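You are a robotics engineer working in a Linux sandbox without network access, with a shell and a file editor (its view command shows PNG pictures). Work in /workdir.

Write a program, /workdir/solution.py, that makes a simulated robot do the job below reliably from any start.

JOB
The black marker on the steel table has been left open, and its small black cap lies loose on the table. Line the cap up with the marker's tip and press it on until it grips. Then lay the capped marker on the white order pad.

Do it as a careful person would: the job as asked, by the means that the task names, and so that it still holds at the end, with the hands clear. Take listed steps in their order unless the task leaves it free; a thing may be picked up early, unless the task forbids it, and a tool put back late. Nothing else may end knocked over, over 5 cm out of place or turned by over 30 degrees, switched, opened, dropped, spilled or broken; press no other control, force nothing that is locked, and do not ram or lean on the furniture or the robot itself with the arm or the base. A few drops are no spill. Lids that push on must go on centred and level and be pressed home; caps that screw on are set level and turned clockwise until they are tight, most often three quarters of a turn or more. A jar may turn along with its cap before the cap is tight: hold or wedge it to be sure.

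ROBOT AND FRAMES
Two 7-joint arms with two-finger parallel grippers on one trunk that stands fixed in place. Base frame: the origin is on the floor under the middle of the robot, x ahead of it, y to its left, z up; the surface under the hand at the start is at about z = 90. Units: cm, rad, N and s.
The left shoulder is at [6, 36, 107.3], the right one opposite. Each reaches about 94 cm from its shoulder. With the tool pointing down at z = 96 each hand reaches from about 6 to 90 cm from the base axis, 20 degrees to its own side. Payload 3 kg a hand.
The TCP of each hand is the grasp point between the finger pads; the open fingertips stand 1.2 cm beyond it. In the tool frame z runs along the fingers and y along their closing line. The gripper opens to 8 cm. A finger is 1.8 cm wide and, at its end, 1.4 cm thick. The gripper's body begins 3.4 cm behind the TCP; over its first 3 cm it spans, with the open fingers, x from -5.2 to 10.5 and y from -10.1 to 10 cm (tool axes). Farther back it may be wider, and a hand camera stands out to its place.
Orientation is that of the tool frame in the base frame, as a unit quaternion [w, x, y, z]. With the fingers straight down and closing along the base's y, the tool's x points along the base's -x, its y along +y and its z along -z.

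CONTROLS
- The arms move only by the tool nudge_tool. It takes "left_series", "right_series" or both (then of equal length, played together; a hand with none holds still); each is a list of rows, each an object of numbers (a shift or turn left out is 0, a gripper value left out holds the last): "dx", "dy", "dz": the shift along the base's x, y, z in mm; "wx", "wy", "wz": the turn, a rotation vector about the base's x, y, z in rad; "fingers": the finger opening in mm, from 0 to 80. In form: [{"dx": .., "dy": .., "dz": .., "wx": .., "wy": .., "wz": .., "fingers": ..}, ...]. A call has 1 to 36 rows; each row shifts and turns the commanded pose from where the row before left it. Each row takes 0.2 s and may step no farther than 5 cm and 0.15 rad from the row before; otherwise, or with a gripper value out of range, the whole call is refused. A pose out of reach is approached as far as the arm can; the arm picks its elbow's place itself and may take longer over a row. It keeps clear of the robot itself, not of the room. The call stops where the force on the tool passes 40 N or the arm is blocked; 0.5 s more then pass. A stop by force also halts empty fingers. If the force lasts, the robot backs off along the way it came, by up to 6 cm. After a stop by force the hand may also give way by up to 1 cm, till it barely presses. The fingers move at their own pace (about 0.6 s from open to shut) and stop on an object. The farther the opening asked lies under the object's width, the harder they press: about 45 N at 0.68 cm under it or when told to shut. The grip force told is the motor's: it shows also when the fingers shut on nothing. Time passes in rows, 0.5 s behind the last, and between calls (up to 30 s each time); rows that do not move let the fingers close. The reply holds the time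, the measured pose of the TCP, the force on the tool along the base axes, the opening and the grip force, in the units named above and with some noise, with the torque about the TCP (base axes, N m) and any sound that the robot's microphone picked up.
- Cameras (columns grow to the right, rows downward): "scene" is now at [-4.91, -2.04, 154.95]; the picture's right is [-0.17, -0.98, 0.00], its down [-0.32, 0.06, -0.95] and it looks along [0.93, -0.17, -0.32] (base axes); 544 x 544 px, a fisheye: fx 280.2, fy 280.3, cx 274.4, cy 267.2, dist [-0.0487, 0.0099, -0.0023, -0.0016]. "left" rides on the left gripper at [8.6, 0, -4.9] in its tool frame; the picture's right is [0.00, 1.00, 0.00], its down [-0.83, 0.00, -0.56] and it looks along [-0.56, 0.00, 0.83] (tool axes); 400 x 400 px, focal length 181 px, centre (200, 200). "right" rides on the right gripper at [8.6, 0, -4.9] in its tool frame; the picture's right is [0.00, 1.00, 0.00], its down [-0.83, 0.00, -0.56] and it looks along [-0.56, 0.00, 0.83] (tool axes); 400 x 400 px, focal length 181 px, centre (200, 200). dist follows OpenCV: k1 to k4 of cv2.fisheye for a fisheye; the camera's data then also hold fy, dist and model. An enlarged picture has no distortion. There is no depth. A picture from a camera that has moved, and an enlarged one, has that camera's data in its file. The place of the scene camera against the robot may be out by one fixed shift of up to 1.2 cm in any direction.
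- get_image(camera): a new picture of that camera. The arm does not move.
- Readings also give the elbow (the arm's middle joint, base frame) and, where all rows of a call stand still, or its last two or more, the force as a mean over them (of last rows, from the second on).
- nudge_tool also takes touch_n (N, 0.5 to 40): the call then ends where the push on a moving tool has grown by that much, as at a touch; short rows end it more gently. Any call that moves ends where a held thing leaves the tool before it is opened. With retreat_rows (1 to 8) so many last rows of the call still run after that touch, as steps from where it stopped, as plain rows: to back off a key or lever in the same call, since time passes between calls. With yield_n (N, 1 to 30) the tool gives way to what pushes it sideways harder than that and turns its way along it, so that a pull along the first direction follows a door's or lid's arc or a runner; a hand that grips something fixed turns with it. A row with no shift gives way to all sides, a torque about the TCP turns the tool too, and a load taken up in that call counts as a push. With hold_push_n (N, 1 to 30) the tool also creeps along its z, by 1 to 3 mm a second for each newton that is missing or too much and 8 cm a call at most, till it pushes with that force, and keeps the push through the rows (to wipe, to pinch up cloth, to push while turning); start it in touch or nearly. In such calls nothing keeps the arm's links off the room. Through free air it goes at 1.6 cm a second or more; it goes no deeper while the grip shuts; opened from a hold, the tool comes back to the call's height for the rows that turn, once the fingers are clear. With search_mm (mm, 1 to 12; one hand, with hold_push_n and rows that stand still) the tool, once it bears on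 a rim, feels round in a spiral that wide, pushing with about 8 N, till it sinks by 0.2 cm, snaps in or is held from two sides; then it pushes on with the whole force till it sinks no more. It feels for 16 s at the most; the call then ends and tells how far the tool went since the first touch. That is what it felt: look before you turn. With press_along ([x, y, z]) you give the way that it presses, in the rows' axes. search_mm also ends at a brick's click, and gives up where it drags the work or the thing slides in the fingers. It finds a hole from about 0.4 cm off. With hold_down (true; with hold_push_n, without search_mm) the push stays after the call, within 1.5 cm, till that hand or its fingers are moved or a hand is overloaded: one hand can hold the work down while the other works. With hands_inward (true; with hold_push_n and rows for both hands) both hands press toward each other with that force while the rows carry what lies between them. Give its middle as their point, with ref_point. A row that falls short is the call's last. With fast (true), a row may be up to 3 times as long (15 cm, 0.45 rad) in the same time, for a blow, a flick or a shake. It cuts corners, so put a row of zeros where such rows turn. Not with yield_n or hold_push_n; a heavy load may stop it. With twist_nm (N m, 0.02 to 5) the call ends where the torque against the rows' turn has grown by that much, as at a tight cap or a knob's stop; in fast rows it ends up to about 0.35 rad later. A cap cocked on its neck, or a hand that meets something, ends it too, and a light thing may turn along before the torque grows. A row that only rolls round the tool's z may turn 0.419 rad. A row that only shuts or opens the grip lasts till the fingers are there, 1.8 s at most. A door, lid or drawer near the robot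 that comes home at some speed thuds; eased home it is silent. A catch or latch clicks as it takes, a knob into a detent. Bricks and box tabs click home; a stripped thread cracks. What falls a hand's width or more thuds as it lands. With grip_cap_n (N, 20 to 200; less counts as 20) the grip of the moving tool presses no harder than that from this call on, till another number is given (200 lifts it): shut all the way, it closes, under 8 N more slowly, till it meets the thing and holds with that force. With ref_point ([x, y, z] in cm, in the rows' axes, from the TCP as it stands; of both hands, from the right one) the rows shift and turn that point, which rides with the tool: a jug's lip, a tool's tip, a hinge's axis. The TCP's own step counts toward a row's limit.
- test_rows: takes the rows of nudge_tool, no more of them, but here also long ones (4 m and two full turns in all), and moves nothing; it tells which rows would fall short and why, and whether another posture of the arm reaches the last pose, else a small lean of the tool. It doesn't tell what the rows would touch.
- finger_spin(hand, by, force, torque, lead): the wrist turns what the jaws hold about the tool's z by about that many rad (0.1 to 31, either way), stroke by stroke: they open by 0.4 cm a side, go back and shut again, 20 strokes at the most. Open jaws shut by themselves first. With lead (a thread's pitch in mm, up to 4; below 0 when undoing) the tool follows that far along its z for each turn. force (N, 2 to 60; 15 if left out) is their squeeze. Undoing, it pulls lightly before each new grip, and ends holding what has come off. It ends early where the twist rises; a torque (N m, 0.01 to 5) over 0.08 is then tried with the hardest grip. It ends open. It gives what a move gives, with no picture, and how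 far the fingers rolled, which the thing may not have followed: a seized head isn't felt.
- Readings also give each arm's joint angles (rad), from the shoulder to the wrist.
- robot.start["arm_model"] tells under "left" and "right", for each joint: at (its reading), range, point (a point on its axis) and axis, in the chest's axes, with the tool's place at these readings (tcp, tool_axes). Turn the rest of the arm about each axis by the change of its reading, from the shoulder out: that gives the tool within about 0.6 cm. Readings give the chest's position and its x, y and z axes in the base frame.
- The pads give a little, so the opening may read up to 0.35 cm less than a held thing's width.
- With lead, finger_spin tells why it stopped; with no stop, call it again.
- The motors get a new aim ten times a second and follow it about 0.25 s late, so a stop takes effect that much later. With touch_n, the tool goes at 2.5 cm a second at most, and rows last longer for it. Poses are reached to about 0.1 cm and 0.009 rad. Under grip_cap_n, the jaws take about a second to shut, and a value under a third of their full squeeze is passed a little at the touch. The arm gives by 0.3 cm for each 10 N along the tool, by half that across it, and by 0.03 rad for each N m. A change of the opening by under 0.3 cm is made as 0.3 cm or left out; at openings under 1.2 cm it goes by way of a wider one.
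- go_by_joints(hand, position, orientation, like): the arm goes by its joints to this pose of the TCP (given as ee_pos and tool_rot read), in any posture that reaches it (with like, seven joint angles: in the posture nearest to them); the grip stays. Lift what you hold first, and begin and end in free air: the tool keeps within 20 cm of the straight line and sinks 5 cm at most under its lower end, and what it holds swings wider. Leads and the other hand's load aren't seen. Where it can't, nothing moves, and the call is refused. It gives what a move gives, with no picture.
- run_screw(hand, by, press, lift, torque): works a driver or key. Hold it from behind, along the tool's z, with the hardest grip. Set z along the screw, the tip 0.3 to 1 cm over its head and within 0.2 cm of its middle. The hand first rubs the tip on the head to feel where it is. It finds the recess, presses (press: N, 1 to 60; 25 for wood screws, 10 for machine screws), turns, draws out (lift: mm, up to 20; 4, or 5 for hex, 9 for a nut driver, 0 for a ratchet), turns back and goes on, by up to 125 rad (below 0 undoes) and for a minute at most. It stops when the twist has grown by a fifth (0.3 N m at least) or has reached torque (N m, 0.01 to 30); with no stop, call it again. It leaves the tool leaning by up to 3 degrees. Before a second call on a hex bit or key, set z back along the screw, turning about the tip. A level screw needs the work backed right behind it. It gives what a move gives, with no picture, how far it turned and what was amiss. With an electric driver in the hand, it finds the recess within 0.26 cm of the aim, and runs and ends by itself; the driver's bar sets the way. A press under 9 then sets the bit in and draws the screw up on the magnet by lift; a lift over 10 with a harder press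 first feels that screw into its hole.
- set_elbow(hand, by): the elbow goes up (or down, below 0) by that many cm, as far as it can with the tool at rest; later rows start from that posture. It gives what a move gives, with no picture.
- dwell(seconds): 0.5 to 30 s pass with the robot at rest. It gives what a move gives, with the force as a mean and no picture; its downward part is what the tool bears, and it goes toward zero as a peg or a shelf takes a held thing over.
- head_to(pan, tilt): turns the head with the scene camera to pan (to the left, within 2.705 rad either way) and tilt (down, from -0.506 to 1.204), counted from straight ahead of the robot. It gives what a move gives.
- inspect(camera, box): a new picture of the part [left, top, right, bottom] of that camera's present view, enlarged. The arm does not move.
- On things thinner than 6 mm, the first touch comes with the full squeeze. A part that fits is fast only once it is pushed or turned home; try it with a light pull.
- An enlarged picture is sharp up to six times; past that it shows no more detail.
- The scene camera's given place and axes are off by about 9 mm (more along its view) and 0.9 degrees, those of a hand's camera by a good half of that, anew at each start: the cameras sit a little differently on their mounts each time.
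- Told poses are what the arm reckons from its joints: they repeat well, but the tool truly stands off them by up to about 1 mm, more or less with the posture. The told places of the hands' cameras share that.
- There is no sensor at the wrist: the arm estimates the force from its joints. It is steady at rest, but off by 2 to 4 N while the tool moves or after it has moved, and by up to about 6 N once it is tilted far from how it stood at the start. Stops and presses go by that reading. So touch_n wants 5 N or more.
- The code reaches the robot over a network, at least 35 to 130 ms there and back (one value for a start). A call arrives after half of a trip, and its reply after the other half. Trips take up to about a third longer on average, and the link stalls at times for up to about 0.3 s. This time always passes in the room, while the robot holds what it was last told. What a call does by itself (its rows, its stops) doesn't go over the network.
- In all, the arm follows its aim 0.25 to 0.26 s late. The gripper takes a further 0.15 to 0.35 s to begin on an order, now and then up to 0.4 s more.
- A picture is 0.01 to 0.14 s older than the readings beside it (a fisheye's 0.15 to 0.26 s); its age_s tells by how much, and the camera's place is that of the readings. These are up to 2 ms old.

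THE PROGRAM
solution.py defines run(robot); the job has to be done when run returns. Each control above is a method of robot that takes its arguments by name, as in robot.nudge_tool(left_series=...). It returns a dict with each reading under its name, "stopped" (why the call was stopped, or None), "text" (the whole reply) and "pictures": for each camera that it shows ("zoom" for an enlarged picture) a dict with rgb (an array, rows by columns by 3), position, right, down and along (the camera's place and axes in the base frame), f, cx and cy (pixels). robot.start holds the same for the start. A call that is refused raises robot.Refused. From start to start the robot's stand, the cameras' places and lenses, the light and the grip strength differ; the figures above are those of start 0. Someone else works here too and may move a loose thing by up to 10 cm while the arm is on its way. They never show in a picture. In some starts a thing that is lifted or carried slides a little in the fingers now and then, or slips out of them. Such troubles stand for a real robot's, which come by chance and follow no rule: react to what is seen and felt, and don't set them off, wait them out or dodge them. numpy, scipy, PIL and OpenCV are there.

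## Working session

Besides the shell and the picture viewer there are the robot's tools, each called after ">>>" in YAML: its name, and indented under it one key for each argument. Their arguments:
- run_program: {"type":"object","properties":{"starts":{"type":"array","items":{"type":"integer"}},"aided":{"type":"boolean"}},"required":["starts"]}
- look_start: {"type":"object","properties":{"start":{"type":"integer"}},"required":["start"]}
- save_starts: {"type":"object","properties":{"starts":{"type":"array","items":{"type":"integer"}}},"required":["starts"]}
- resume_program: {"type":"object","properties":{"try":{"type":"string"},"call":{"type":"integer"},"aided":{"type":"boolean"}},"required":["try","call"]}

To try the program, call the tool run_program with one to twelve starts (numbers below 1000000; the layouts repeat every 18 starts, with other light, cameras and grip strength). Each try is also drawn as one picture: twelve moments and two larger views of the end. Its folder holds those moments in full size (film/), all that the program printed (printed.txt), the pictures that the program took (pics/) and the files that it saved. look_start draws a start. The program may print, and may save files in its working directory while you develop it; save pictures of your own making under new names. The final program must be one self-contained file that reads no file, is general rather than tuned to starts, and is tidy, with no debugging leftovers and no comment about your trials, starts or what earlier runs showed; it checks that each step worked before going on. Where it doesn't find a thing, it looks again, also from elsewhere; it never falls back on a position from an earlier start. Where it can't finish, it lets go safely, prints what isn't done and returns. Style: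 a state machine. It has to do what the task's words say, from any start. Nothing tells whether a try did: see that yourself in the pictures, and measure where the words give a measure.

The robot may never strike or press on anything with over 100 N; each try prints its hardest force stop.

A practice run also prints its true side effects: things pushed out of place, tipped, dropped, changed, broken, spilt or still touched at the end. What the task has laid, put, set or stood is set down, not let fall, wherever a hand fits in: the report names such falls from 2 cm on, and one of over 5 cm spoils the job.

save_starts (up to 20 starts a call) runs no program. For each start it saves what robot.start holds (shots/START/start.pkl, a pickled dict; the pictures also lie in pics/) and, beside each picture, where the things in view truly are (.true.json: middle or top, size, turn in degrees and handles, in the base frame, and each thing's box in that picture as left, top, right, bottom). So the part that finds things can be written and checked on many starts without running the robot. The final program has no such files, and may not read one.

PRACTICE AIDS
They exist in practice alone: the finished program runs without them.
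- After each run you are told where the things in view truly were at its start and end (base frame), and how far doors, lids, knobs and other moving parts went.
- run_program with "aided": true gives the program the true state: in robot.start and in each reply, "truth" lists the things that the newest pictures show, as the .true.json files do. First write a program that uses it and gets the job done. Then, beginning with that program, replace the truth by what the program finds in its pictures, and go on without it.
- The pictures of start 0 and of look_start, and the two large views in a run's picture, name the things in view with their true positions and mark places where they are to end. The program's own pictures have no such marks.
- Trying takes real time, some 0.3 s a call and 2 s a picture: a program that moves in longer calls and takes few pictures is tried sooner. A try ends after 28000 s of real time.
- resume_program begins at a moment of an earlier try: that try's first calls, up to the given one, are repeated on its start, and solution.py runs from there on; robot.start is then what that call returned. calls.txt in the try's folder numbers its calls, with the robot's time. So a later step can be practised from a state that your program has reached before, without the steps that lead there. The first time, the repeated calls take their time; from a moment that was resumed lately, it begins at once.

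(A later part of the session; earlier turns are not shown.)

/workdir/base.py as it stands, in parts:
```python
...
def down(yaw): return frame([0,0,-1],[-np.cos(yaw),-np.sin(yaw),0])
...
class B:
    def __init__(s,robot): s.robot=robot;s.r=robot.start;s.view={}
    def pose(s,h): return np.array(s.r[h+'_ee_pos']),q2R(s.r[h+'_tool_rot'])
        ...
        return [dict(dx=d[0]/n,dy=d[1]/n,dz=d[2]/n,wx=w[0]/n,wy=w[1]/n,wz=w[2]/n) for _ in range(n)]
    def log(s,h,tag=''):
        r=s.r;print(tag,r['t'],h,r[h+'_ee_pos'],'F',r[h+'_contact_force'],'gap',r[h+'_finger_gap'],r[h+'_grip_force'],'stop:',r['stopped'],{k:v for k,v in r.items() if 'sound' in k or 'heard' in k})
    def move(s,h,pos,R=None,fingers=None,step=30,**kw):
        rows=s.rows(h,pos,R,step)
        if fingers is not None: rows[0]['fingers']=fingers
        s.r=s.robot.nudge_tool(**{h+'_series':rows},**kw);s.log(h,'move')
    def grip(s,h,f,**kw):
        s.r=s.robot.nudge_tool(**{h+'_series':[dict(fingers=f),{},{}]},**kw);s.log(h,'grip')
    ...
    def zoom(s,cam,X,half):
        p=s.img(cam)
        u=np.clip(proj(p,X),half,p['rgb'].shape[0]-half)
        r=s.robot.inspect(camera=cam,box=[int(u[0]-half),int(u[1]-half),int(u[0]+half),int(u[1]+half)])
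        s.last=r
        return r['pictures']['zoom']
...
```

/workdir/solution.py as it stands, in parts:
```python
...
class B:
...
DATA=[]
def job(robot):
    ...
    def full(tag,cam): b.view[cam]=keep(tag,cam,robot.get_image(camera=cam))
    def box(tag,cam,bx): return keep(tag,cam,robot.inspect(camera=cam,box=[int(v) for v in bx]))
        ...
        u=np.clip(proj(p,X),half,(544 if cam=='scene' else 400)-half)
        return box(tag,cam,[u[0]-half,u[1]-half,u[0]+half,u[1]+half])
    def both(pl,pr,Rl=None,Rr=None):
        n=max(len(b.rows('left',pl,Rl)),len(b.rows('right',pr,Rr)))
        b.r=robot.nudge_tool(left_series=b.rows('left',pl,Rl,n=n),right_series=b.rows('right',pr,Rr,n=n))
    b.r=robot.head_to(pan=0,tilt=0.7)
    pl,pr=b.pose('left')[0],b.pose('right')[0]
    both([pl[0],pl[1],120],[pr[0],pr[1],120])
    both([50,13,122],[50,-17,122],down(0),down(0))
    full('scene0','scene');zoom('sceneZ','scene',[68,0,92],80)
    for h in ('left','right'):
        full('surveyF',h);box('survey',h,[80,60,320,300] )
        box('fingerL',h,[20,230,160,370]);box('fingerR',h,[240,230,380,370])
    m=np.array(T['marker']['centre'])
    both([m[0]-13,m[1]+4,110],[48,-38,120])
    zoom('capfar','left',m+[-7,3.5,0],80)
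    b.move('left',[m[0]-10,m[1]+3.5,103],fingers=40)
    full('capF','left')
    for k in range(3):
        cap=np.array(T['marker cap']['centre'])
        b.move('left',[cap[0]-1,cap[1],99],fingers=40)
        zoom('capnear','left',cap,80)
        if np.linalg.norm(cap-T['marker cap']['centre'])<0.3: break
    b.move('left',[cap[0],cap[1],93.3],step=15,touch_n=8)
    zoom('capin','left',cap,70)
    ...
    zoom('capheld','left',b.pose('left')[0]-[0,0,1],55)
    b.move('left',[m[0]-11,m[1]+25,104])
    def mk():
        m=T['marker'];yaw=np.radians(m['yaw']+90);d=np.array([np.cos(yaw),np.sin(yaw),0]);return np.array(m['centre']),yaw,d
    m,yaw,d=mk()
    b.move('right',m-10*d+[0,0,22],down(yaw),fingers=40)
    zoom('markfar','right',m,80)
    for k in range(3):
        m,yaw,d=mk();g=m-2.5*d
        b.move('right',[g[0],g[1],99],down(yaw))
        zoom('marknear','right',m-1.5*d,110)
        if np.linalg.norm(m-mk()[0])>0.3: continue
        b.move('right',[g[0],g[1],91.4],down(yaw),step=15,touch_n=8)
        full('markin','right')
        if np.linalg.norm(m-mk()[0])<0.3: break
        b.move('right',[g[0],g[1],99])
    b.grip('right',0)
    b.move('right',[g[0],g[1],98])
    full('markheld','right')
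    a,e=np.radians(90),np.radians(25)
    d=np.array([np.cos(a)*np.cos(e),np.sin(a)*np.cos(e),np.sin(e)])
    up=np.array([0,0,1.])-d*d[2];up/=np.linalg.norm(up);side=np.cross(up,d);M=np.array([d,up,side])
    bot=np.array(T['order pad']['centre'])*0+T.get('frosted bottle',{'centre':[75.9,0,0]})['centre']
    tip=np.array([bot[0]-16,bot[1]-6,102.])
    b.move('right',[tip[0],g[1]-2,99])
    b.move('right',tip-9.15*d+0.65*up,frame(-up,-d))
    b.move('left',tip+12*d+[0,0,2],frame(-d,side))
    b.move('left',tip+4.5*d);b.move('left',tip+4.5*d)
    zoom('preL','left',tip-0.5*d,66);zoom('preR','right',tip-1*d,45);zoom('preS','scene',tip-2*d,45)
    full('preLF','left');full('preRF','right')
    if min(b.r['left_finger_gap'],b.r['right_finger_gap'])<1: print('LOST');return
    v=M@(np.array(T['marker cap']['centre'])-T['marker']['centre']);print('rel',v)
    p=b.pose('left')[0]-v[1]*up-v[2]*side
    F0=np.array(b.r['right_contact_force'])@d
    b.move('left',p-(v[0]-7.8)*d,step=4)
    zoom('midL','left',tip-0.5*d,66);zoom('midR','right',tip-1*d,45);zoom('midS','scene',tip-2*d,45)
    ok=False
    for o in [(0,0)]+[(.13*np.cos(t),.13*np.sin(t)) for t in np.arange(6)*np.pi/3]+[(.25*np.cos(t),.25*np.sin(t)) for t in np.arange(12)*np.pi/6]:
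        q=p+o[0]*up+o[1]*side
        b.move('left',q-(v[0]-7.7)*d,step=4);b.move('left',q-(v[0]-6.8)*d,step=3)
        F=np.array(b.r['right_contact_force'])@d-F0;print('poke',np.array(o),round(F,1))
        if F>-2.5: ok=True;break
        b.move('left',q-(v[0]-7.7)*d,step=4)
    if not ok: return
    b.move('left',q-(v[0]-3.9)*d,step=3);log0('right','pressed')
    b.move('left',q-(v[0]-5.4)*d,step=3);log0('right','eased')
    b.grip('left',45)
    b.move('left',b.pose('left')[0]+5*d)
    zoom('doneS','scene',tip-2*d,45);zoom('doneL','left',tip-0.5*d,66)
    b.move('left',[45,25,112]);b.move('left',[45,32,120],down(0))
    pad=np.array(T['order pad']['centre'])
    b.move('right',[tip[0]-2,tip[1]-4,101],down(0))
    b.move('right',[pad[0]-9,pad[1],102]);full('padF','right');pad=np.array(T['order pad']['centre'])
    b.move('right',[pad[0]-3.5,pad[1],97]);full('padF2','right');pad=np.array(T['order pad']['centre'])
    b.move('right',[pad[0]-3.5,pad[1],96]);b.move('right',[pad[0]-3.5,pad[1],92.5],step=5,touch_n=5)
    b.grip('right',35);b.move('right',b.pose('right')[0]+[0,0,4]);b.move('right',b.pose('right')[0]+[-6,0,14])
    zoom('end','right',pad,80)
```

```bash
cd /workdir; for i in 1 2 3 4; do echo == $i; grep -v '^$' runs/008_start$i/printed.txt | grep -v -E 'survey|finger|scene|^poke|pre[RS]|pre.F|mid[RS]|done|padF2' | sed 's/ | pad.*//' | cut -c1-150; done | grep -v -E 'capfar|capF|markfar|capin'; python3 - <<'E'
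import pickle
from PIL import Image
D=pickle.load(open('runs/008_start2/data.pkl','rb'))
sel=[d for d in D if d['tag'] in('sceneZ','survey','fingerL','preL','preR','preS','midL','midR','midS','marknear')]
im=Image.new('RGB',(1800,1350))
for k,d in enumerate(sel[:12]): im.paste(Image.fromarray(d['pic']['rgb']).resize((450,450)),(450*(k%4),450*(k//4)))
im.save('pics/m.png');print([d['tag'] for d in sel])
E
```

```text
== 1
9.7 capnear  | ker [76.8, -9.5, 90.8] -79.0 90 | cap [67.1, -6.0, 92.1] -90.0 0
grip 14.3 left [67.18, -6.04, 93.21] F [-0.9, 0.4, -1.0] gap 1.73 41.3 stop: None {}
15.3 capheld  | ker [80.1, -9.5, 90.8] -84.0 90 | cap [66.9, -6.0, 97.9] -90.0 0 in [ 0.1  -0.01  1.09]
22.6 marknear  | ker [80.1, -9.5, 90.8] -84.0 90 | cap [63.3, 15.5, 103.0] -90.0 0 in [0.08 0.01 1.04]
26.2 markin  | ker [80.1, -9.5, 90.8] -84.0 90 | cap [63.3, 15.5, 103.0] -90.0 0 in [0.09 0.01 1.03]
grip 27.9 right [77.61, -9.8, 91.41] F [1.0, -0.7, 2.5] gap 1.36 40.5 stop: None {}
29.1 markheld  | ker [80.1, -9.4, 97.2] -84.0 90 in [-2.56  0.06  0.7 ] | cap [63.3, 15.5, 103.0] -90.0 0 in [0.11 0.01 1.02]
38.2 preL  | ker [66.6, -9.0, 99.2] -6.0 65 in [-2.59  0.    0.69] | cap [66.5, -0.1, 103.4] -89.0 65 in [0.11 0.04 1.03]
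rel [9.84 0.05 0.1 ]
40.4 midL  | ker [66.6, -9.0, 99.2] -6.0 65 in [-2.59  0.01  0.69] | cap [66.6, -2.0, 102.6] -89.0 65 in [ 0.09 -0.01  1.04]
move 45.1 left [66.97, -3.76, 101.6] F [-2.4, 15.7, 7.4] gap 1.73 40.7 stop: None {'heard': 'snap'}
pressed 45.1 right [66.77, -12.39, 98.35] F [0.1, -10.9, -8.0] gap 1.36 40.8 stop: None {'heard': 'snap'}
eased 46.3 right [66.59, -12.04, 98.52] F [-2.2, -8.7, -5.1] gap 1.36 41.1 stop: None {}
grip 47.8 left [66.44, -4.03, 101.59] F [-1.5, 0.4, -0.3] gap 4.53 0.0 stop: None {}
59.9 padF  | ker [64.3, 11.7, 101.3] -90.0 90 in [-2.49 -0.02  0.63] | cap [70.0, 11.7, 101.3] -29.0 90
grip 65.6 right [67.3, 11.79, 92.48] F [-0.1, 0.1, 1.2] gap 3.54 0.1 stop: None {}
68.3 end  | ker [69.8, 11.8, 91.5] -90.0 89 | cap [75.4, 11.7, 91.6] -167.0 89
== 2
12.2 capnear  | ker [64.4, -11.2, 90.8] -77.0 90 | cap [62.1, -6.0, 92.1] -90.0 0
grip 17.0 left [62.15, -6.02, 93.31] F [-0.3, -1.3, 3.2] gap 1.72 35.0 stop: None {}
18.0 capheld  | ker [63.1, -11.8, 90.8] -77.0 90 | cap [62.0, -6.0, 97.8] -90.0 0 in [ 0.07 -0.02  1.14]
24.9 marknear  | ker [63.1, -11.8, 90.8] -77.0 90 | cap [58.3, 15.5, 102.9] -90.0 0 in [-0.04 -0.02  1.11]
28.6 markin  | ker [63.1, -11.8, 90.8] -77.0 90 | cap [58.3, 15.5, 102.9] -90.0 0 in [-0.01 -0.02  1.09]
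grip 30.3 right [60.7, -12.41, 91.39] F [0.0, 1.8, 0.7] gap 1.35 34.3 stop: None {}
31.6 markheld  | ker [63.0, -11.8, 97.3] -77.0 90 in [-2.39  0.05  0.68] | cap [58.2, 15.5, 102.9] -90.0 0 in [ 0.1  -0.02  1.08]
40.4 preL  | ker [59.9, -10.3, 99.3] 22.0 65 in [-2.51 -0.02  0.7 ] | cap [59.9, -1.3, 103.4] -90.0 65 in [0.02 0.01 1.14]
rel [ 9.89 -0.09  0.  ]
42.8 midL  | ker [59.9, -10.3, 99.3] 22.0 65 in [-2.51 -0.02  0.7 ] | cap [59.9, -3.3, 102.6] -90.0 65 in [ 0.01 -0.03  1.2 ]
== 3
10.5 capnear  | ker [69.3, -14.5, 90.7] -78.0 90 | cap [62.1, -11.0, 92.1] -90.0 0
grip 15.2 left [62.13, -10.99, 93.29] F [2.3, 0.4, 1.6] gap 1.74 32.6 stop: None {}
16.2 capheld  | ker [69.3, -14.5, 90.7] -78.0 90 | cap [62.0, -11.0, 97.9] -90.0 0 in [ 0.06 -0.03  1.06]
22.8 marknear  | ker [69.3, -14.5, 90.7] -78.0 90 | cap [58.3, 10.4, 102.9] -90.0 0 in [-0.01 -0.02  1.14]
26.5 markin  | ker [69.3, -14.5, 90.7] -78.0 90 | cap [58.3, 10.4, 102.9] -90.0 0 in [ 0.01 -0.02  1.12]
grip 28.6 right [66.85, -15.05, 91.27] F [-1.1, -1.1, -0.1] gap 1.35 32.1 stop: None {}
29.8 markheld  | ker [69.3, -14.5, 97.5] -79.0 90 in [-2.5  -0.02  0.51] | cap [58.3, 10.4, 102.9] -90.0 0 in [ 0.02 -0.02  1.12]
38.7 preL  | ker [59.9, -15.3, 99.4] 59.0 65 in [-2.55 -0.04  0.54] | cap [59.9, -6.3, 103.5] -89.0 65 in [ 0.   -0.1   1.19]
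rel [ 9.89 -0.09  0.  ]
41.0 midL  | ker [59.9, -15.3, 99.4] 59.0 65 in [-2.56 -0.05  0.54] | cap [59.9, -8.3, 102.7] -89.0 65 in [-0.03 -0.06  1.2 ]
move 49.0 left [60.23, -9.95, 101.89] F [0.6, 19.1, 8.7] gap 1.74 31.7 stop: None {'heard': 'snap'}
pressed 49.0 right [59.99, -18.63, 98.5] F [0.5, -17.8, -5.6] gap 1.35 31.6 stop: None {'heard': 'snap'}
eased 50.2 right [59.82, -18.15, 98.66] F [-5.4, -10.0, -2.4] gap 1.35 31.6 stop: None {}
grip 51.8 left [59.53, -10.21, 101.92] F [-0.7, 1.0, 0.6] gap 4.53 0.1 stop: None {}
64.0 padF  | ker [59.1, 6.9, 101.3] -103.0 93 in [-2.25  0.05  0.65] | cap [64.7, 6.7, 100.9] 4.0 93
grip 70.0 right [62.32, 6.83, 92.49] F [-2.5, -0.8, -0.7] gap 3.45 0.2 stop: None {}
72.8 end  | ker [64.5, 6.9, 91.5] -87.0 89 | cap [70.2, 6.7, 91.6] 157.0 89
== 4
12.3 capnear  | ker [74.3, -9.5, 90.7] -78.0 90 | cap [67.1, -6.0, 92.1] -90.0 0
grip 17.1 left [67.13, -6.01, 93.26] F [-0.3, -0.5, 1.0] gap 1.71 40.2 stop: None {}
18.1 capheld  | ker [74.3, -9.5, 90.7] -78.0 90 | cap [67.1, -6.0, 97.9] -90.0 0 in [-0.01 -0.01  1.09]
26.4 marknear  | ker [74.3, -9.5, 90.7] -78.0 90 | cap [63.3, 15.6, 102.9] -90.0 0 in [0.05 0.03 1.11]
30.1 markin  | ker [74.3, -9.5, 90.7] -78.0 90 | cap [63.3, 15.6, 102.9] -90.0 0 in [0.03 0.04 1.11]
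grip 32.1 right [71.83, -9.99, 91.41] F [0.3, 0.4, -0.2] gap 1.36 40.9 stop: None {}
34.0 markheld  | ker [74.4, -9.4, 97.3] -78.0 90 in [-2.53  0.02  0.59] | cap [63.3, 15.6, 102.9] -90.0 0 in [0.03 0.04 1.11]
43.0 preL  | ker [64.9, -10.3, 99.3] 60.0 65 in [-2.5  -0.    0.67] | cap [64.8, -1.2, 103.4] -43.0 65 in [0.11 0.05 1.18]
rel [10.02 -0.04  0.1 ]
45.4 midL  | ker [64.9, -10.3, 99.3] 60.0 65 in [-2.52  0.01  0.67] | cap [64.9, -3.3, 102.5] -43.0 65 in [0.13 0.04 1.19]
['sceneZ', 'survey', 'fingerL', 'survey', 'fingerL', 'marknear', 'preL', 'preR', 'preS', 'midL', 'midR', 'midS']
```

View /workdir/pics/m.png

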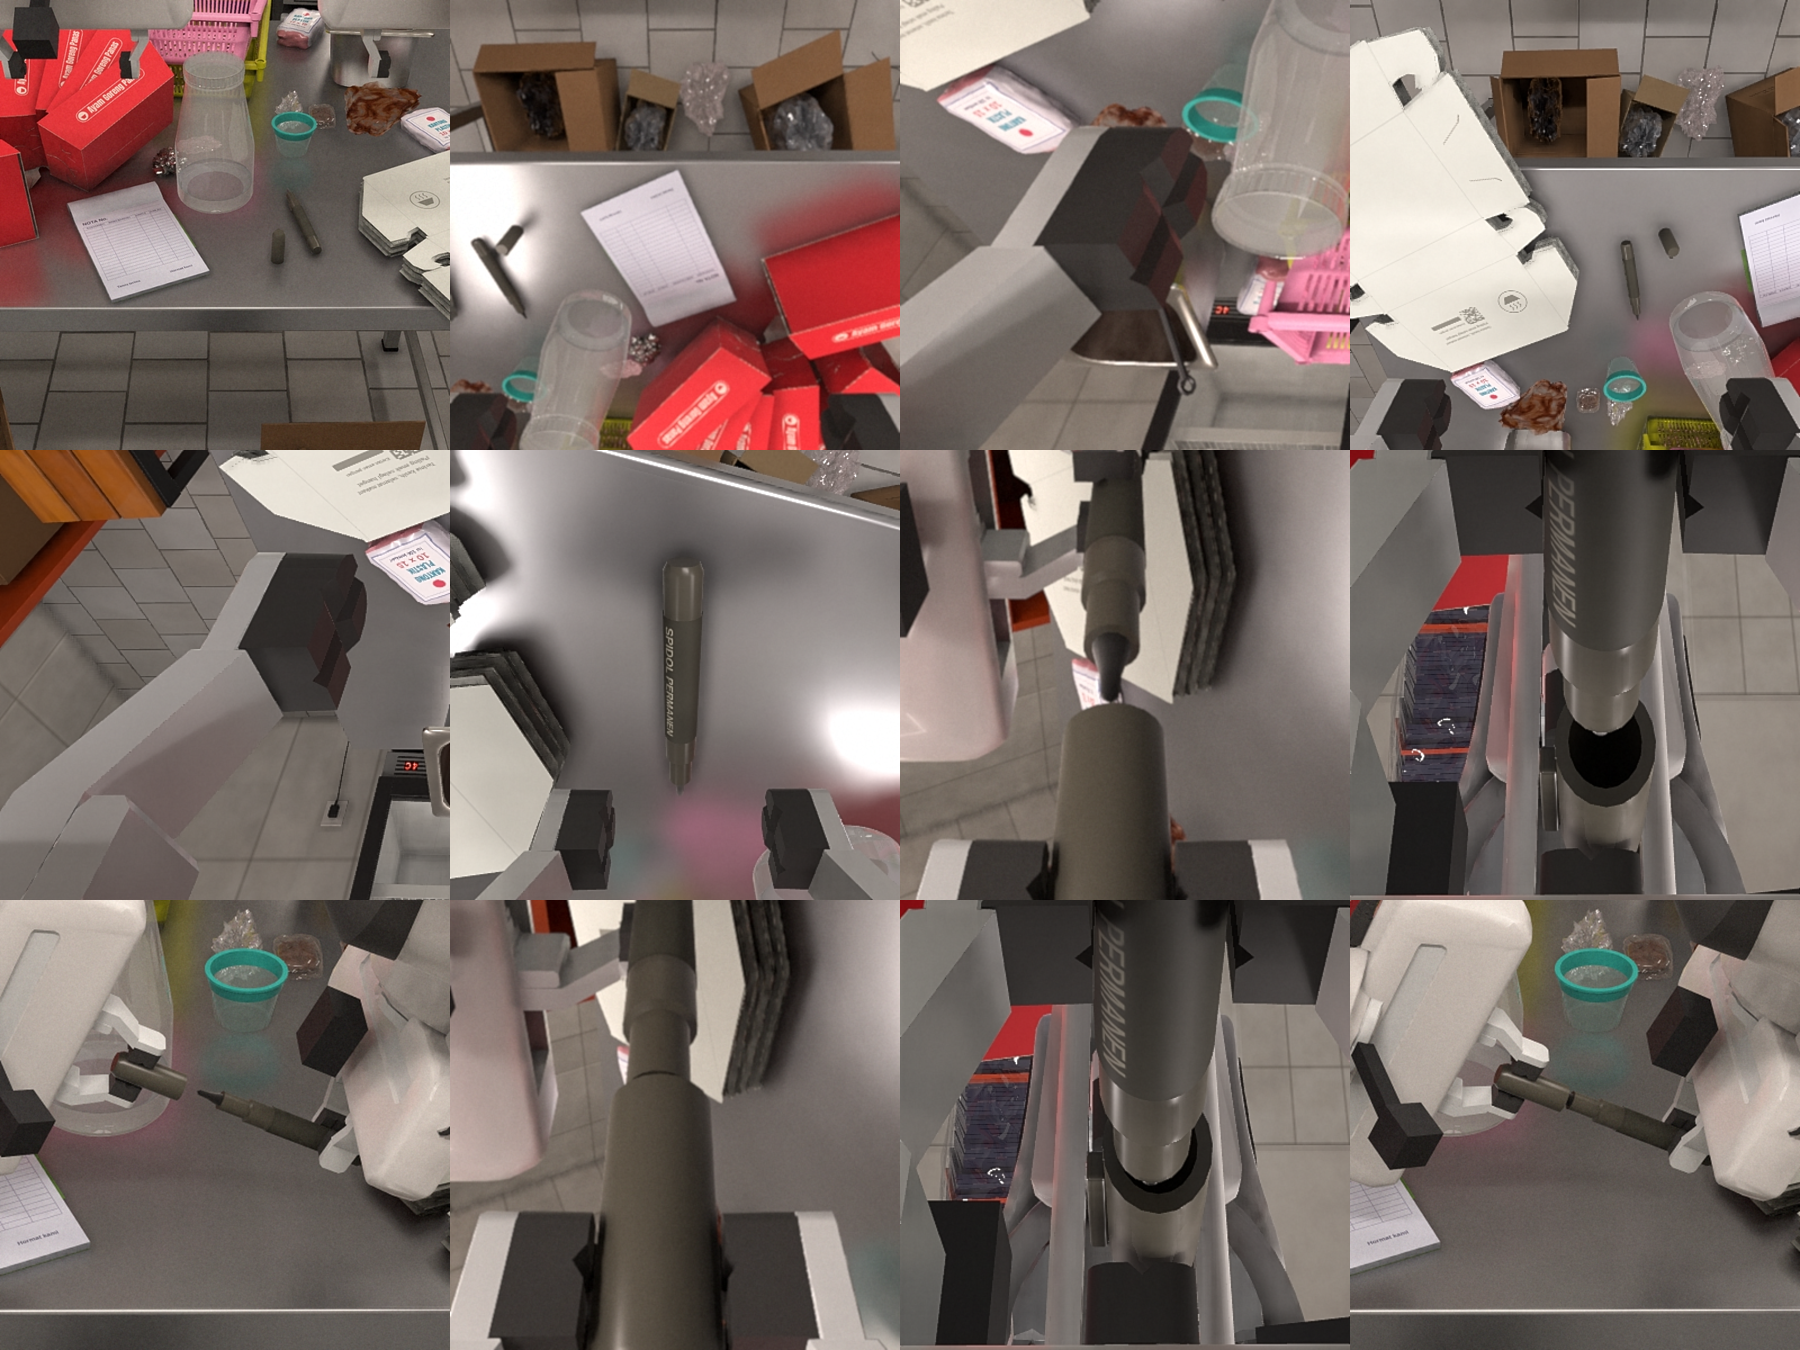

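```bash
cd /workdir; grep -n -B1 -A1 ' 4[23]\.[0-9] s' runs/008_start2/calls.txt | head -12; cat base.py > solution.py; cat >> solution.py <<'E'
import pickle
def run(robot):
    b=B(robot);b.log=lambda *a:None
    a,e=np.radians(90),np.radians(25)
    d=np.array([np.cos(a)*np.cos(e),np.sin(a)*np.cos(e),np.sin(e)])
    up=np.array([0,0,1.])-d*d[2];up/=np.linalg.norm(up);side=np.cross(up,d);M=np.array([d,up,side])
    b.r=robot.dwell(seconds=0.5)
    p0,R0=b.pose('left');pr,Rr=b.pose('right')
    def LR(): return M@(b.pose('left')[0]-p0-b.pose('right')[0]+pr)
    def rows(v,n): v=M.T@v*10/n;return [dict(dx=v[0],dy=v[1],dz=v[2])]*n
    cur=np.zeros(3);out=[]
    F0=M@b.r['right_contact_force']
    for iu,u in enumerate(np.arange(-.18,.19,.06)):
        for s in np.arange(-.24,.25,.06)[::(1 if iu%2 else -1)]:
            t=np.array([-.35,u,s])
            b.r=robot.nudge_tool(left_series=rows(np.array([-.2-cur[0],0,0]),1)+rows(np.array([0,u-cur[1],s-cur[2]]),1)+[{}]+rows(np.array([-.15,0,0]),1));a=LR()
            b.r=robot.nudge_tool(left_series=rows(np.array([-.6,0,0]),3));cur=t-[.6,0,0]
            F=M@b.r['right_contact_force']-F0
            out.append(np.r_[u,s,a,LR(),F])
    np.save('scan.npy',np.array(out))
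    print('\n'*2000)
E
```

```text
44-44 41.0 s get_image
45:45 42.8 s nudge_tool
46:46 42.9 s inspect
47:47 43.0 s inspect
48:48 43.2 s inspect
49-49 44.0 s nudge_tool
```

>>> resume_program:
  try: "runs/008_start2"
  call: 48

```text
start 2: the program ran to its end; ended at 210 s after 127 calls; force stops 0; side effects: marker/cap tipped; marker is still touched; marker/cap is still touched; picture: runs/009_start2/film.png
truly, at the start (base frame, cm): marker middle [69.3, -9.5, 90.7], turned -78.0 degrees; order pad middle [65.8, 11.8, 90.7], turned -66.0 degrees; side wall panel middle [51.8, -27.8, 92.5], turned to -0.0 degrees (shut 80.0, open 0.0); side wall panel middle [51.6, -27.9, 92.5], turned to -0.0 degrees (shut 80.0, open 0.0); corner tab middle [59.8, -23.5, 92.5], turned to 0.0 degrees (shut 89.0, open 0.0); corner tab middle [60.0, -23.5, 92.5], turned to -0.0 degrees (shut 89.0, open 0.0); side wall panel middle [51.5, -28.4, 92.3], turned to 0.0 degrees (shut 80.0, open 0.0); corner tab middle [43.5, -31.7, 92.5], turned to 0.0 degrees (shut 89.0, open 0.0); corner tab middle [43.7, -32.1, 92.4], turned to 0.0 degrees (shut 89.0, open 0.0); corner tab middle [43.3, -32.0, 92.5], turned to 0.0 degrees (shut 89.0, open 0.0); lid side flap middle [67.7, -19.8, 92.5], turned to -0.0 degrees (shut 101.0, open 0.0); corner tab middle [43.2, -32.5, 92.3], turned to 0.0 degrees (shut 89.0, open 0.0); lid side flap middle [67.6, -20.1, 92.3], turned to 0.0 degrees (shut 101.0, open 0.0); marker cap middle [62.1, -6.0, 92.1], turned -90.0 degrees; box lid middle [62.9, 33.2, 96.1], turned to 98.4 degrees (shut 98.0, open 0.0); blue-backed box blank middle [57.3, -39.0, 92.5], turned -63.0 degrees
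truly, at the end (base frame, cm): marker middle [59.9, -10.5, 99.6], turned 26.0 degrees; order pad middle [65.8, 11.8, 90.7], turned -66.0 degrees; marker cap middle [60.1, -4.1, 103.6], turned -90.0 degrees; lid side flap middle [67.7, -19.8, 92.5], turned to -0.0 degrees (shut 101.0, open 0.0); corner tab middle [60.0, -23.5, 92.5], turned to -0.0 degrees (shut 89.0, open 0.0); corner tab middle [59.8, -23.5, 92.5], turned to 0.0 degrees (shut 89.0, open 0.0); lid side flap middle [67.6, -20.1, 92.3], turned to 0.0 degrees (shut 101.0, open 0.0); lid side flap middle [68.0, -20.4, 92.3], turned to -0.0 degrees (shut 101.0, open 0.0); bottle cap middle [75.9, 1.7, 108.5], turned -70.0 degrees; frosted bottle middle [75.9, 1.7, 99.4], turned -70.0 degrees; side wall panel middle [51.6, -27.9, 92.5], turned to -0.0 degrees (shut 80.0, open 0.0); box lid middle [74.1, -30.3, 92.5], turned to 0.0 degrees (shut 97.0, open 0.0); back wall panel middle [65.4, -34.8, 92.5], turned to -0.1 degrees (shut 83.0, open 0.0); stiff spare blank middle [63.4, -35.9, 91.9], turned -62.0 degrees; stiff spare blank middle [63.6, -35.8, 92.0], turned -61.0 degrees; stiff spare blank middle [63.5, -35.7, 91.2], turned -62.0 degrees
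truly, parts that move: side wall panel turns from 80 (shut) to 0 (open) degrees: -0 at the start, -0 to -0 on the way, -0 at the end; side wall panel turns from 80 (shut) to 0 (open) degrees: -0 at the start, -0 to -0 on the way, -0 at the end; corner tab turns from 89 (shut) to 0 (open) degrees: 0 at the start, 0 to 0 on the way, 0 at the end; corner tab turns from 89 (shut) to 0 (open) degrees: -0 at the start, -0 to -0 on the way, -0 at the end; side wall panel turns from 80 (shut) to 0 (open) degrees: 0 at the start, 0 to 0 on the way, 0 at the end; corner tab turns from 89 (shut) to 0 (open) degrees: 0 at the start, 0 to 0 on the way, 0 at the end; corner tab turns from 89 (shut) to 0 (open) degrees: 0 at the start, 0 to 0 on the way, 0 at the end; corner tab turns from 89 (shut) to 0 (open) degrees: 0 at the start, 0 to 0 on the way, 0 at the end
```

```bash
cd /workdir; python3 -c "
import numpy as np,glob
np.set_printoptions(precision=2,suppress=True,linewidth=200)
a=np.load(sorted(glob.glob('runs/*/scan.npy'))[-1])
for u in np.unique(a[:,0]):
    r=a[a[:,0]==u];r=r[np.argsort(r[:,1])];print(round(u,2),r[:,8])
print(a[a[:,8]>-2.5])
print(np.std(a[:,3:5]-a[:,:2],0),np.mean(a[:,3:5]-a[:,:2],0))
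"
```

```text
-0.18 [-4.62 -6.22 -5.55 -4.78 -6.1  -5.87 -4.28 -3.75 -5.06]
-0.12 [-4.54 -3.86 -3.81 -3.07 -4.19 -0.63 -2.38 -3.43 -3.28]
-0.06 [-2.37 -1.44 -3.26 -3.64 -3.83 -3.52 -3.25 -2.95 -4.97]
0.0 [-2.94 -3.21 -4.01 -3.59 -0.98 -1.72 -2.16 -2.79 -2.41]
0.06 [-2.17 -2.05 -2.71 -1.57 -1.44 -2.88 -0.91 -2.88 -1.81]
0.12 [-2.72 -1.61 -1.47 -2.37 -2.14 -2.76 -2.18 -1.74 -1.57]
0.18 [-1.14 -1.63 -1.59 -0.5  -0.86 -2.39 -2.61 -0.95 -1.21]
[[-0.12  0.06 -0.14  0.12  0.09 -0.49  0.13  0.06 -0.63 -1.58 -1.9 ]
 [-0.12  0.12 -0.22  0.12  0.12 -0.49  0.15  0.08 -2.38 -1.32 -0.6 ]
 [-0.06 -0.18 -0.14  0.32 -0.24 -0.52  0.36 -0.17 -1.44 -1.43 -0.6 ]
 [-0.06 -0.24 -0.1   0.35 -0.26 -0.49  0.38 -0.22 -2.37 -1.54 -0.5 ]
 [ 0.    0.   -0.02  0.47 -0.04 -0.5   0.47 -0.01 -0.98 -0.21  0.7 ]
 [ 0.    0.06  0.    0.47  0.06 -0.49  0.48  0.02 -1.72  0.58  0.7 ]
 [ 0.    0.12 -0.04  0.47  0.09 -0.48  0.5   0.08 -2.16  0.34  1.3 ]
 [ 0.    0.24  0.01  0.52  0.19 -0.49  0.51  0.23 -2.41 -1.86 -0.2 ]
 [ 0.06  0.24  0.05  0.55  0.22 -0.46  0.64  0.17 -1.81  0.62  0.6 ]
 [ 0.06  0.12  0.05  0.69  0.07 -0.5   0.68  0.09 -0.91 -1.23  0.2 ]
 [ 0.06  0.    0.02  0.73  0.02 -0.51  0.69  0.02 -1.44  0.45  0.7 ]
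 [ 0.06 -0.06  0.08  0.71 -0.04 -0.49  0.73 -0.04 -1.57  0.18 -2.  ]
 [ 0.06 -0.18  0.1   0.79 -0.11 -0.49  0.74 -0.1  -2.05  1.51 -0.2 ]
 [ 0.06 -0.24  0.11  0.78 -0.18 -0.5   0.76 -0.17 -2.17  0.79 -1.  ]
 [ 0.12 -0.18  0.11  0.9  -0.15 -0.5   0.84 -0.15 -1.61  0.09 -2.  ]
 [ 0.12 -0.12  0.15  0.9  -0.13 -0.49  0.89 -0.11 -1.47  1.35 -1.1 ]
 [ 0.12 -0.06  0.1   0.92 -0.07 -0.45  0.86 -0.07 -2.37 -1.54 -0.9 ]
 [ 0.12  0.    0.14  0.89 -0.03 -0.47  0.9  -0.03 -2.14 -0.1   0.1 ]
 [ 0.12  0.12  0.13  0.93  0.11 -0.35  0.91  0.09 -2.18 -0.42  2.3 ]
 [ 0.12  0.18  0.14  0.95  0.15 -0.38  0.94  0.1  -1.74 -0.18 -0.6 ]
 [ 0.12  0.24  0.17  0.99  0.21 -0.49  0.99  0.19 -1.57  0.18 -0.1 ]
 [ 0.18  0.24  0.17  1.03  0.19 -0.34  1.02  0.22 -1.21  0.01  1.5 ]
 [ 0.18  0.18  0.12  1.07  0.19 -0.31  1.06  0.18 -0.95  0.56  0.7 ]
 [ 0.18  0.06  0.18  1.12  0.09 -0.41  1.1   0.07 -2.39  0.56  0.1 ]
 [ 0.18  0.    0.23  1.13 -0.01 -0.45  1.12 -0.01 -0.86 -1.14 -0.6 ]
 [ 0.18 -0.06  0.21  1.16 -0.01 -0.4   1.11 -0.03 -0.5  -1.31 -1.1 ]
 [ 0.18 -0.12  0.25  1.18 -0.1  -0.38  1.14 -0.07 -1.59 -0.8  -1.  ]
 [ 0.18 -0.18  0.25  1.15 -0.15 -0.35  1.14 -0.11 -1.63  0.54 -1.9 ]
 [ 0.18 -0.24  0.21  1.18 -0.17 -0.35  1.2  -0.17 -1.14 -0.79 -3.2 ]]
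[0.29 0.03] [0.51 0.01]
```

```bash
cd /workdir; cat base.py > solution.py; cat >> solution.py <<'E'
import pickle
def run(robot):
    b=B(robot);b.log=lambda *a:None
    a,e=np.radians(90),np.radians(25)
    d=np.array([np.cos(a)*np.cos(e),np.sin(a)*np.cos(e),np.sin(e)])
    up=np.array([0,0,1.])-d*d[2];up/=np.linalg.norm(up);side=np.cross(up,d);M=np.array([d,up,side])
    b.r=robot.dwell(seconds=0.5)
    p0,R0=b.pose('left');pr,Rr=b.pose('right')
    def LR(): return M@(b.pose('left')[0]-p0-b.pose('right')[0]+pr)
    cur=[np.zeros(3)]
    def rows(t,n):
        t=M.T@t*10;P=np.round(cur[0]+np.outer(np.arange(n+1)/n,t-cur[0]),1);cur[0]=P[-1]
        return [dict(dx=v[0],dy=v[1],dz=v[2]) for v in np.diff(P,axis=0)]
    out=[]
    F0=M@b.r['right_contact_force'];u0=s0=0
    for iu,u in enumerate(np.arange(-.18,.19,.06)):
        for s in np.arange(-.24,.25,.06)[::(1 if iu%2 else -1)]:
            b.r=robot.nudge_tool(left_series=rows(np.array([-.1,u0,s0]),1)+rows(np.array([-.1,u,s]),1)+[{}]+rows(np.array([-.35,u,s]),1));a=LR()
            b.r=robot.nudge_tool(left_series=rows(np.array([-1,u,s]),3));u0,s0=u,s
            F=M@b.r['right_contact_force']-F0
            out.append(np.r_[u,s,a,LR(),F])
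    np.save('scan.npy',np.array(out))
    b.r=robot.nudge_tool(left_series=rows(np.array([4,0,0]),5))
    for k,v in (('dx',.04),('dx',.14),('dx',-.25),('wz',.0004),('wz',.0014),('wz',-.004)):
        p,R=b.pose('left');b.r=robot.nudge_tool(left_series=[{k:v}]*36);p2,R2=b.pose('left')
        print(k,v*36,(p2-p)*10,Rot.from_matrix(R2@R.T).as_rotvec()*1000)
    print('\n'*2000)
E
```

```text
(no output)
```

>>> resume_program:
  try: "runs/008_start2"
  call: 48

```text
start 2: the program ran to its end; ended at 259 s after 134 calls; force stops 0; side effects: marker/cap tipped; marker is still touched; marker/cap is still touched; picture: runs/010_start2/film.png
truly, at the start (base frame, cm): marker middle [69.3, -9.5, 90.7], turned -78.0 degrees; order pad middle [65.8, 11.8, 90.7], turned -66.0 degrees; side wall panel middle [51.8, -27.8, 92.5], turned to -0.0 degrees (shut 80.0, open 0.0); side wall panel middle [51.6, -27.9, 92.5], turned to -0.0 degrees (shut 80.0, open 0.0); corner tab middle [59.8, -23.5, 92.5], turned to 0.0 degrees (shut 89.0, open 0.0); corner tab middle [60.0, -23.5, 92.5], turned to -0.0 degrees (shut 89.0, open 0.0); side wall panel middle [51.5, -28.4, 92.3], turned to 0.0 degrees (shut 80.0, open 0.0); corner tab middle [43.5, -31.7, 92.5], turned to 0.0 degrees (shut 89.0, open 0.0); corner tab middle [43.7, -32.1, 92.4], turned to 0.0 degrees (shut 89.0, open 0.0); corner tab middle [43.3, -32.0, 92.5], turned to 0.0 degrees (shut 89.0, open 0.0); lid side flap middle [67.7, -19.8, 92.5], turned to -0.0 degrees (shut 101.0, open 0.0); corner tab middle [43.2, -32.5, 92.3], turned to 0.0 degrees (shut 89.0, open 0.0); lid side flap middle [67.6, -20.1, 92.3], turned to 0.0 degrees (shut 101.0, open 0.0); marker cap middle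 [62.1, -6.0, 92.1], turned -90.0 degrees; box lid middle [62.9, 33.2, 96.1], turned to 98.4 degrees (shut 98.0, open 0.0); blue-backed box blank middle [57.3, -39.0, 92.5], turned -63.0 degrees
truly, at the end (base frame, cm): marker middle [59.9, -10.3, 99.3], turned 22.0 degrees; order pad middle [65.8, 11.8, 90.7], turned -66.0 degrees; marker cap middle [59.4, 0.4, 104.3], turned -96.0 degrees; lid side flap middle [67.7, -19.8, 92.5], turned to -0.0 degrees (shut 101.0, open 0.0); corner tab middle [60.0, -23.5, 92.5], turned to -0.0 degrees (shut 89.0, open 0.0); lid side flap middle [67.6, -20.1, 92.3], turned to 0.0 degrees (shut 101.0, open 0.0); corner tab middle [59.8, -23.5, 92.5], turned to 0.0 degrees (shut 89.0, open 0.0); lid side flap middle [68.0, -20.4, 92.3], turned to -0.0 degrees (shut 101.0, open 0.0); bottle cap middle [75.9, 1.7, 108.5], turned -70.0 degrees; frosted bottle middle [75.9, 1.7, 99.4], turned -70.0 degrees; side wall panel middle [51.8, -27.8, 92.5], turned to -0.0 degrees (shut 80.0, open 0.0); side wall panel middle [51.6, -27.9, 92.5], turned to -0.0 degrees (shut 80.0, open 0.0); box lid middle [74.1, -30.3, 92.5], turned to 0.0 degrees (shut 97.0, open 0.0); back wall panel middle [65.4, -34.8, 92.5], turned to -0.1 degrees (shut 83.0, open 0.0); stiff spare blank middle [63.4, -35.9, 91.9], turned -62.0 degrees; stiff spare blank middle [63.6, -35.8, 92.0], turned -61.0 degrees
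truly, parts that move: side wall panel turns from 80 (shut) to 0 (open) degrees: -0 at the start, -0 to -0 on the way, -0 at the end; side wall panel turns from 80 (shut) to 0 (open) degrees: -0 at the start, -0 to -0 on the way, -0 at the end; corner tab turns from 89 (shut) to 0 (open) degrees: 0 at the start, 0 to 0 on the way, 0 at the end; corner tab turns from 89 (shut) to 0 (open) degrees: -0 at the start, -0 to -0 on the way, -0 at the end; side wall panel turns from 80 (shut) to 0 (open) degrees: 0 at the start, 0 to 0 on the way, 0 at the end; corner tab turns from 89 (shut) to 0 (open) degrees: 0 at the start, 0 to 0 on the way, 0 at the end; corner tab turns from 89 (shut) to 0 (open) degrees: 0 at the start, 0 to 0 on the way, 0 at the end; corner tab turns from 89 (shut) to 0 (open) degrees: 0 at the start, 0 to 0 on the way, 0 at the end
dx 1.44 [-0.1  0.1  0. ] [0. 0. 0.]
dx 5.040000000000001 [ 4.3 -0.1 -0.2] [0. 0. 0.]
dx -9.0 [-7.2 -0.1  0.2] [0. 0. 0.]
wz 0.014400000000000001 [-1.   0.   0.1] [ 0.01 -0.15  7.21]
wz 0.0504 [ 0.4  0.1 -0.1] [ 0.1   0.02 52.16]
wz -0.14400000000000002 [-0.1  0.2  0.1] [   1.63   -6.46 -140.56]
```

```bash
cd /workdir; grep -v '^$' runs/010*/printed.txt; python3 -c "
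import numpy as np,glob
np.set_printoptions(precision=2,suppress=True,linewidth=200)
a=np.load(sorted(glob.glob('runs/*/scan.npy'))[-1])
for u in np.unique(a[:,0]):
    r=a[a[:,0]==u];r=r[np.argsort(r[:,1])];print(round(u,2),r[:,8])
print(a[a[:,8]>-2.5][:14])
print(np.std(a[:,3:5]-a[:,:2],0),np.mean(a[:,3:5]-a[:,:2],0))
"
```

```text
dx 1.44 [-0.1  0.1  0. ] [0. 0. 0.]
dx 5.040000000000001 [ 4.3 -0.1 -0.2] [0. 0. 0.]
dx -9.0 [-7.2 -0.1  0.2] [0. 0. 0.]
wz 0.014400000000000001 [-1.   0.   0.1] [ 0.01 -0.15  7.21]
wz 0.0504 [ 0.4  0.1 -0.1] [ 0.1   0.02 52.16]
wz -0.14400000000000002 [-0.1  0.2  0.1] [   1.63   -6.46 -140.56]
-0.18 [-5.5  -6.52 -6.47 -4.4  -6.39 -5.72 -6.16 -5.41 -5.81]
-0.12 [-5.42 -5.13 -6.17 -5.57 -4.77 -3.   -4.24 -6.43 -6.03]
-0.06 [-5.12 -3.12  0.12  1.82 -5.56 -4.27 -4.8  -4.9  -6.05]
0.0 [-6.06  1.1  -0.59 -0.89 -0.07 -4.97 -3.46 -6.32 -3.8 ]
0.06 [-4.67 -5.36 -1.27 -0.01 -4.42 -5.   -5.95 -4.1  -4.58]
0.12 [-5.39 -5.08 -1.82 -5.88 -4.79 -5.33 -4.85 -4.84 -4.3 ]
0.18 [-5.67 -5.68 -4.92 -5.54 -4.65 -4.   -4.36 -3.98 -3.36]
[[-0.06 -0.06 -0.35 -0.01 -0.03 -1.    0.03  0.01  1.82 -4.38 -0.6 ]
 [-0.06 -0.12 -0.34 -0.05 -0.11 -1.   -0.02 -0.12  0.12 -2.59 -0.2 ]
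 [ 0.   -0.18 -0.36 -0.02 -0.18 -1.01  0.04 -0.15  1.1  -2.61  0.2 ]
 [ 0.   -0.12 -0.36  0.   -0.16 -1.    0.   -0.08 -0.59 -2.92  0.1 ]
 [ 0.   -0.06 -0.38 -0.03 -0.09 -1.    0.04 -0.05 -0.89 -3.34 -1.3 ]
 [ 0.    0.   -0.32  0.03 -0.   -0.9   0.05 -0.04 -0.07 -0.85  1.  ]
 [ 0.06 -0.06 -0.3   0.06 -0.04 -0.99  0.05 -0.04 -0.01 -1.43 -0.9 ]
 [ 0.06 -0.12 -0.35  0.06 -0.1  -0.98  0.1  -0.05 -1.27 -1.06 -0.4 ]
 [ 0.12 -0.12 -0.33  0.14 -0.11 -0.96  0.09 -0.05 -1.82 -0.36 -1.  ]]
[0.03 0.03] [-0.    0.02]
```

```bash
cd /workdir; python3 - <<'E'
s=open('base.py').read()
a=s.index("    def rows(");b=s.index("    def log(")
s=s[:a]+'''    def rows(s,h,pos,R,step=30,n=None,dry=False):
        p0,R0=s.cmd.get(h) or s.pose(h)
        R=R0 if R is None else R
        w=Rot.from_matrix(R@R0.T).as_rotvec()
        d=(np.array(pos)-p0)*10
        n=n or int(max(1,np.ceil(np.linalg.norm(d)/step),np.ceil(np.linalg.norm(w)/0.12)))
        D=np.diff(np.round(np.outer(np.arange(n+1)/n,d),1),axis=0);W=np.diff(np.round(np.outer(np.arange(n+1)/n,w),3),axis=0)
        if not dry: s.cmd[h]=(p0+D.sum(0)/10,R)
        return [dict(dx=d[0],dy=d[1],dz=d[2],wx=w[0],wy=w[1],wz=w[2]) for d,w in zip(D,W)]
'''+s[b:]
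s=s.replace("s.view={}","s.view={};s.cmd={}").replace("**kw);s.log(h,'move')","**kw);s.log(h,'move')\n        if s.r['stopped']: s.cmd={}")
open('base.py','w').write(s)
t=open('runs/008_start1/solution.py').read()
t=t[t.index('import pickle'):]
t=t.replace("len(b.rows('left',pl,Rl)),len(b.rows('right',pr,Rr))","len(b.rows('left',pl,Rl,dry=True)),len(b.rows('right',pr,Rr,dry=True))")
t=t.replace("both([50,13,122],[50,-17,122],down(0),down(0))","both([63,14,125],[63,-16,125],down(0),down(0))")
t=t.replace("box('survey',h,[80,60,320,300] )","box('survey',h,[70,40,330,300] )")
t=t.replace("full('scene0','scene');zoom('sceneZ','scene',[68,0,92],80)","full('scene0','scene')")
t=t.replace("box('fingerL',h,[20,230,160,370]);box('fingerR',h,[240,230,380,370])","box('fingerL',h,[20,230,160,370]);box('fingerR',h,[240,230,380,370])")
t=t.replace("g=m-2.5*d","g=m-(2.5 if m[0]-T.get('order pad')['centre'][0]<5 else 5.5)*d;gg=np.linalg.norm(g-m)")
t=t.replace("tip-9.15*d","tip-(6.65+gg)*d")
t=t.replace("[(.13*np.cos(t),.13*np.sin(t)) for t in np.arange(6)*np.pi/3]+[(.25*np.cos(t),.25*np.sin(t)) for t in np.arange(12)*np.pi/6]","[(r*np.cos(t),r*np.sin(t)) for r,n in ((.09,6),(.18,12),(.27,18)) for t in np.arange(n)*2*np.pi/n]")
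t=t.replace("b.move('left',q-(v[0]-7.7)*d,step=4);b.move('left',q-(v[0]-6.8)*d,step=3)","b.move('left',q-(v[0]-7.7)*d,step=4);pre=b.pose('left')[0]-b.pose('right')[0];b.move('left',q-(v[0]-6.8)*d,step=3)")
t=t.replace("print('poke',np.array(o),round(F,1))","print('poke',np.array(o),round(F,1));DATA.append(dict(tag='poke',F=F,pre=pre,post=b.pose('left')[0]-b.pose('right')[0],r=b.r))")
t=t.replace("    full('preLF','left');full('preRF','right')\n","")
t=t.replace("pad[0]-3.5","pad[0]-gg-1").replace("    zoom('capfar','left',m+[-7,3.5,0],80)\n","")
t=t.replace("p=b.pose('left')[0]-v[1]*up","p=b.cmd['left'][0]-v[1]*up")
t=t.replace("print('LOST');return","print('LOST');both([63,14,125],[63,-16,125],down(0),down(0));box('survey','left',[70,40,330,300]);box('survey','right',[70,40,330,300]);return")
open('collect.py','w').write(t)
E
cat base.py collect.py > solution.py
```

```text
(no output)
```

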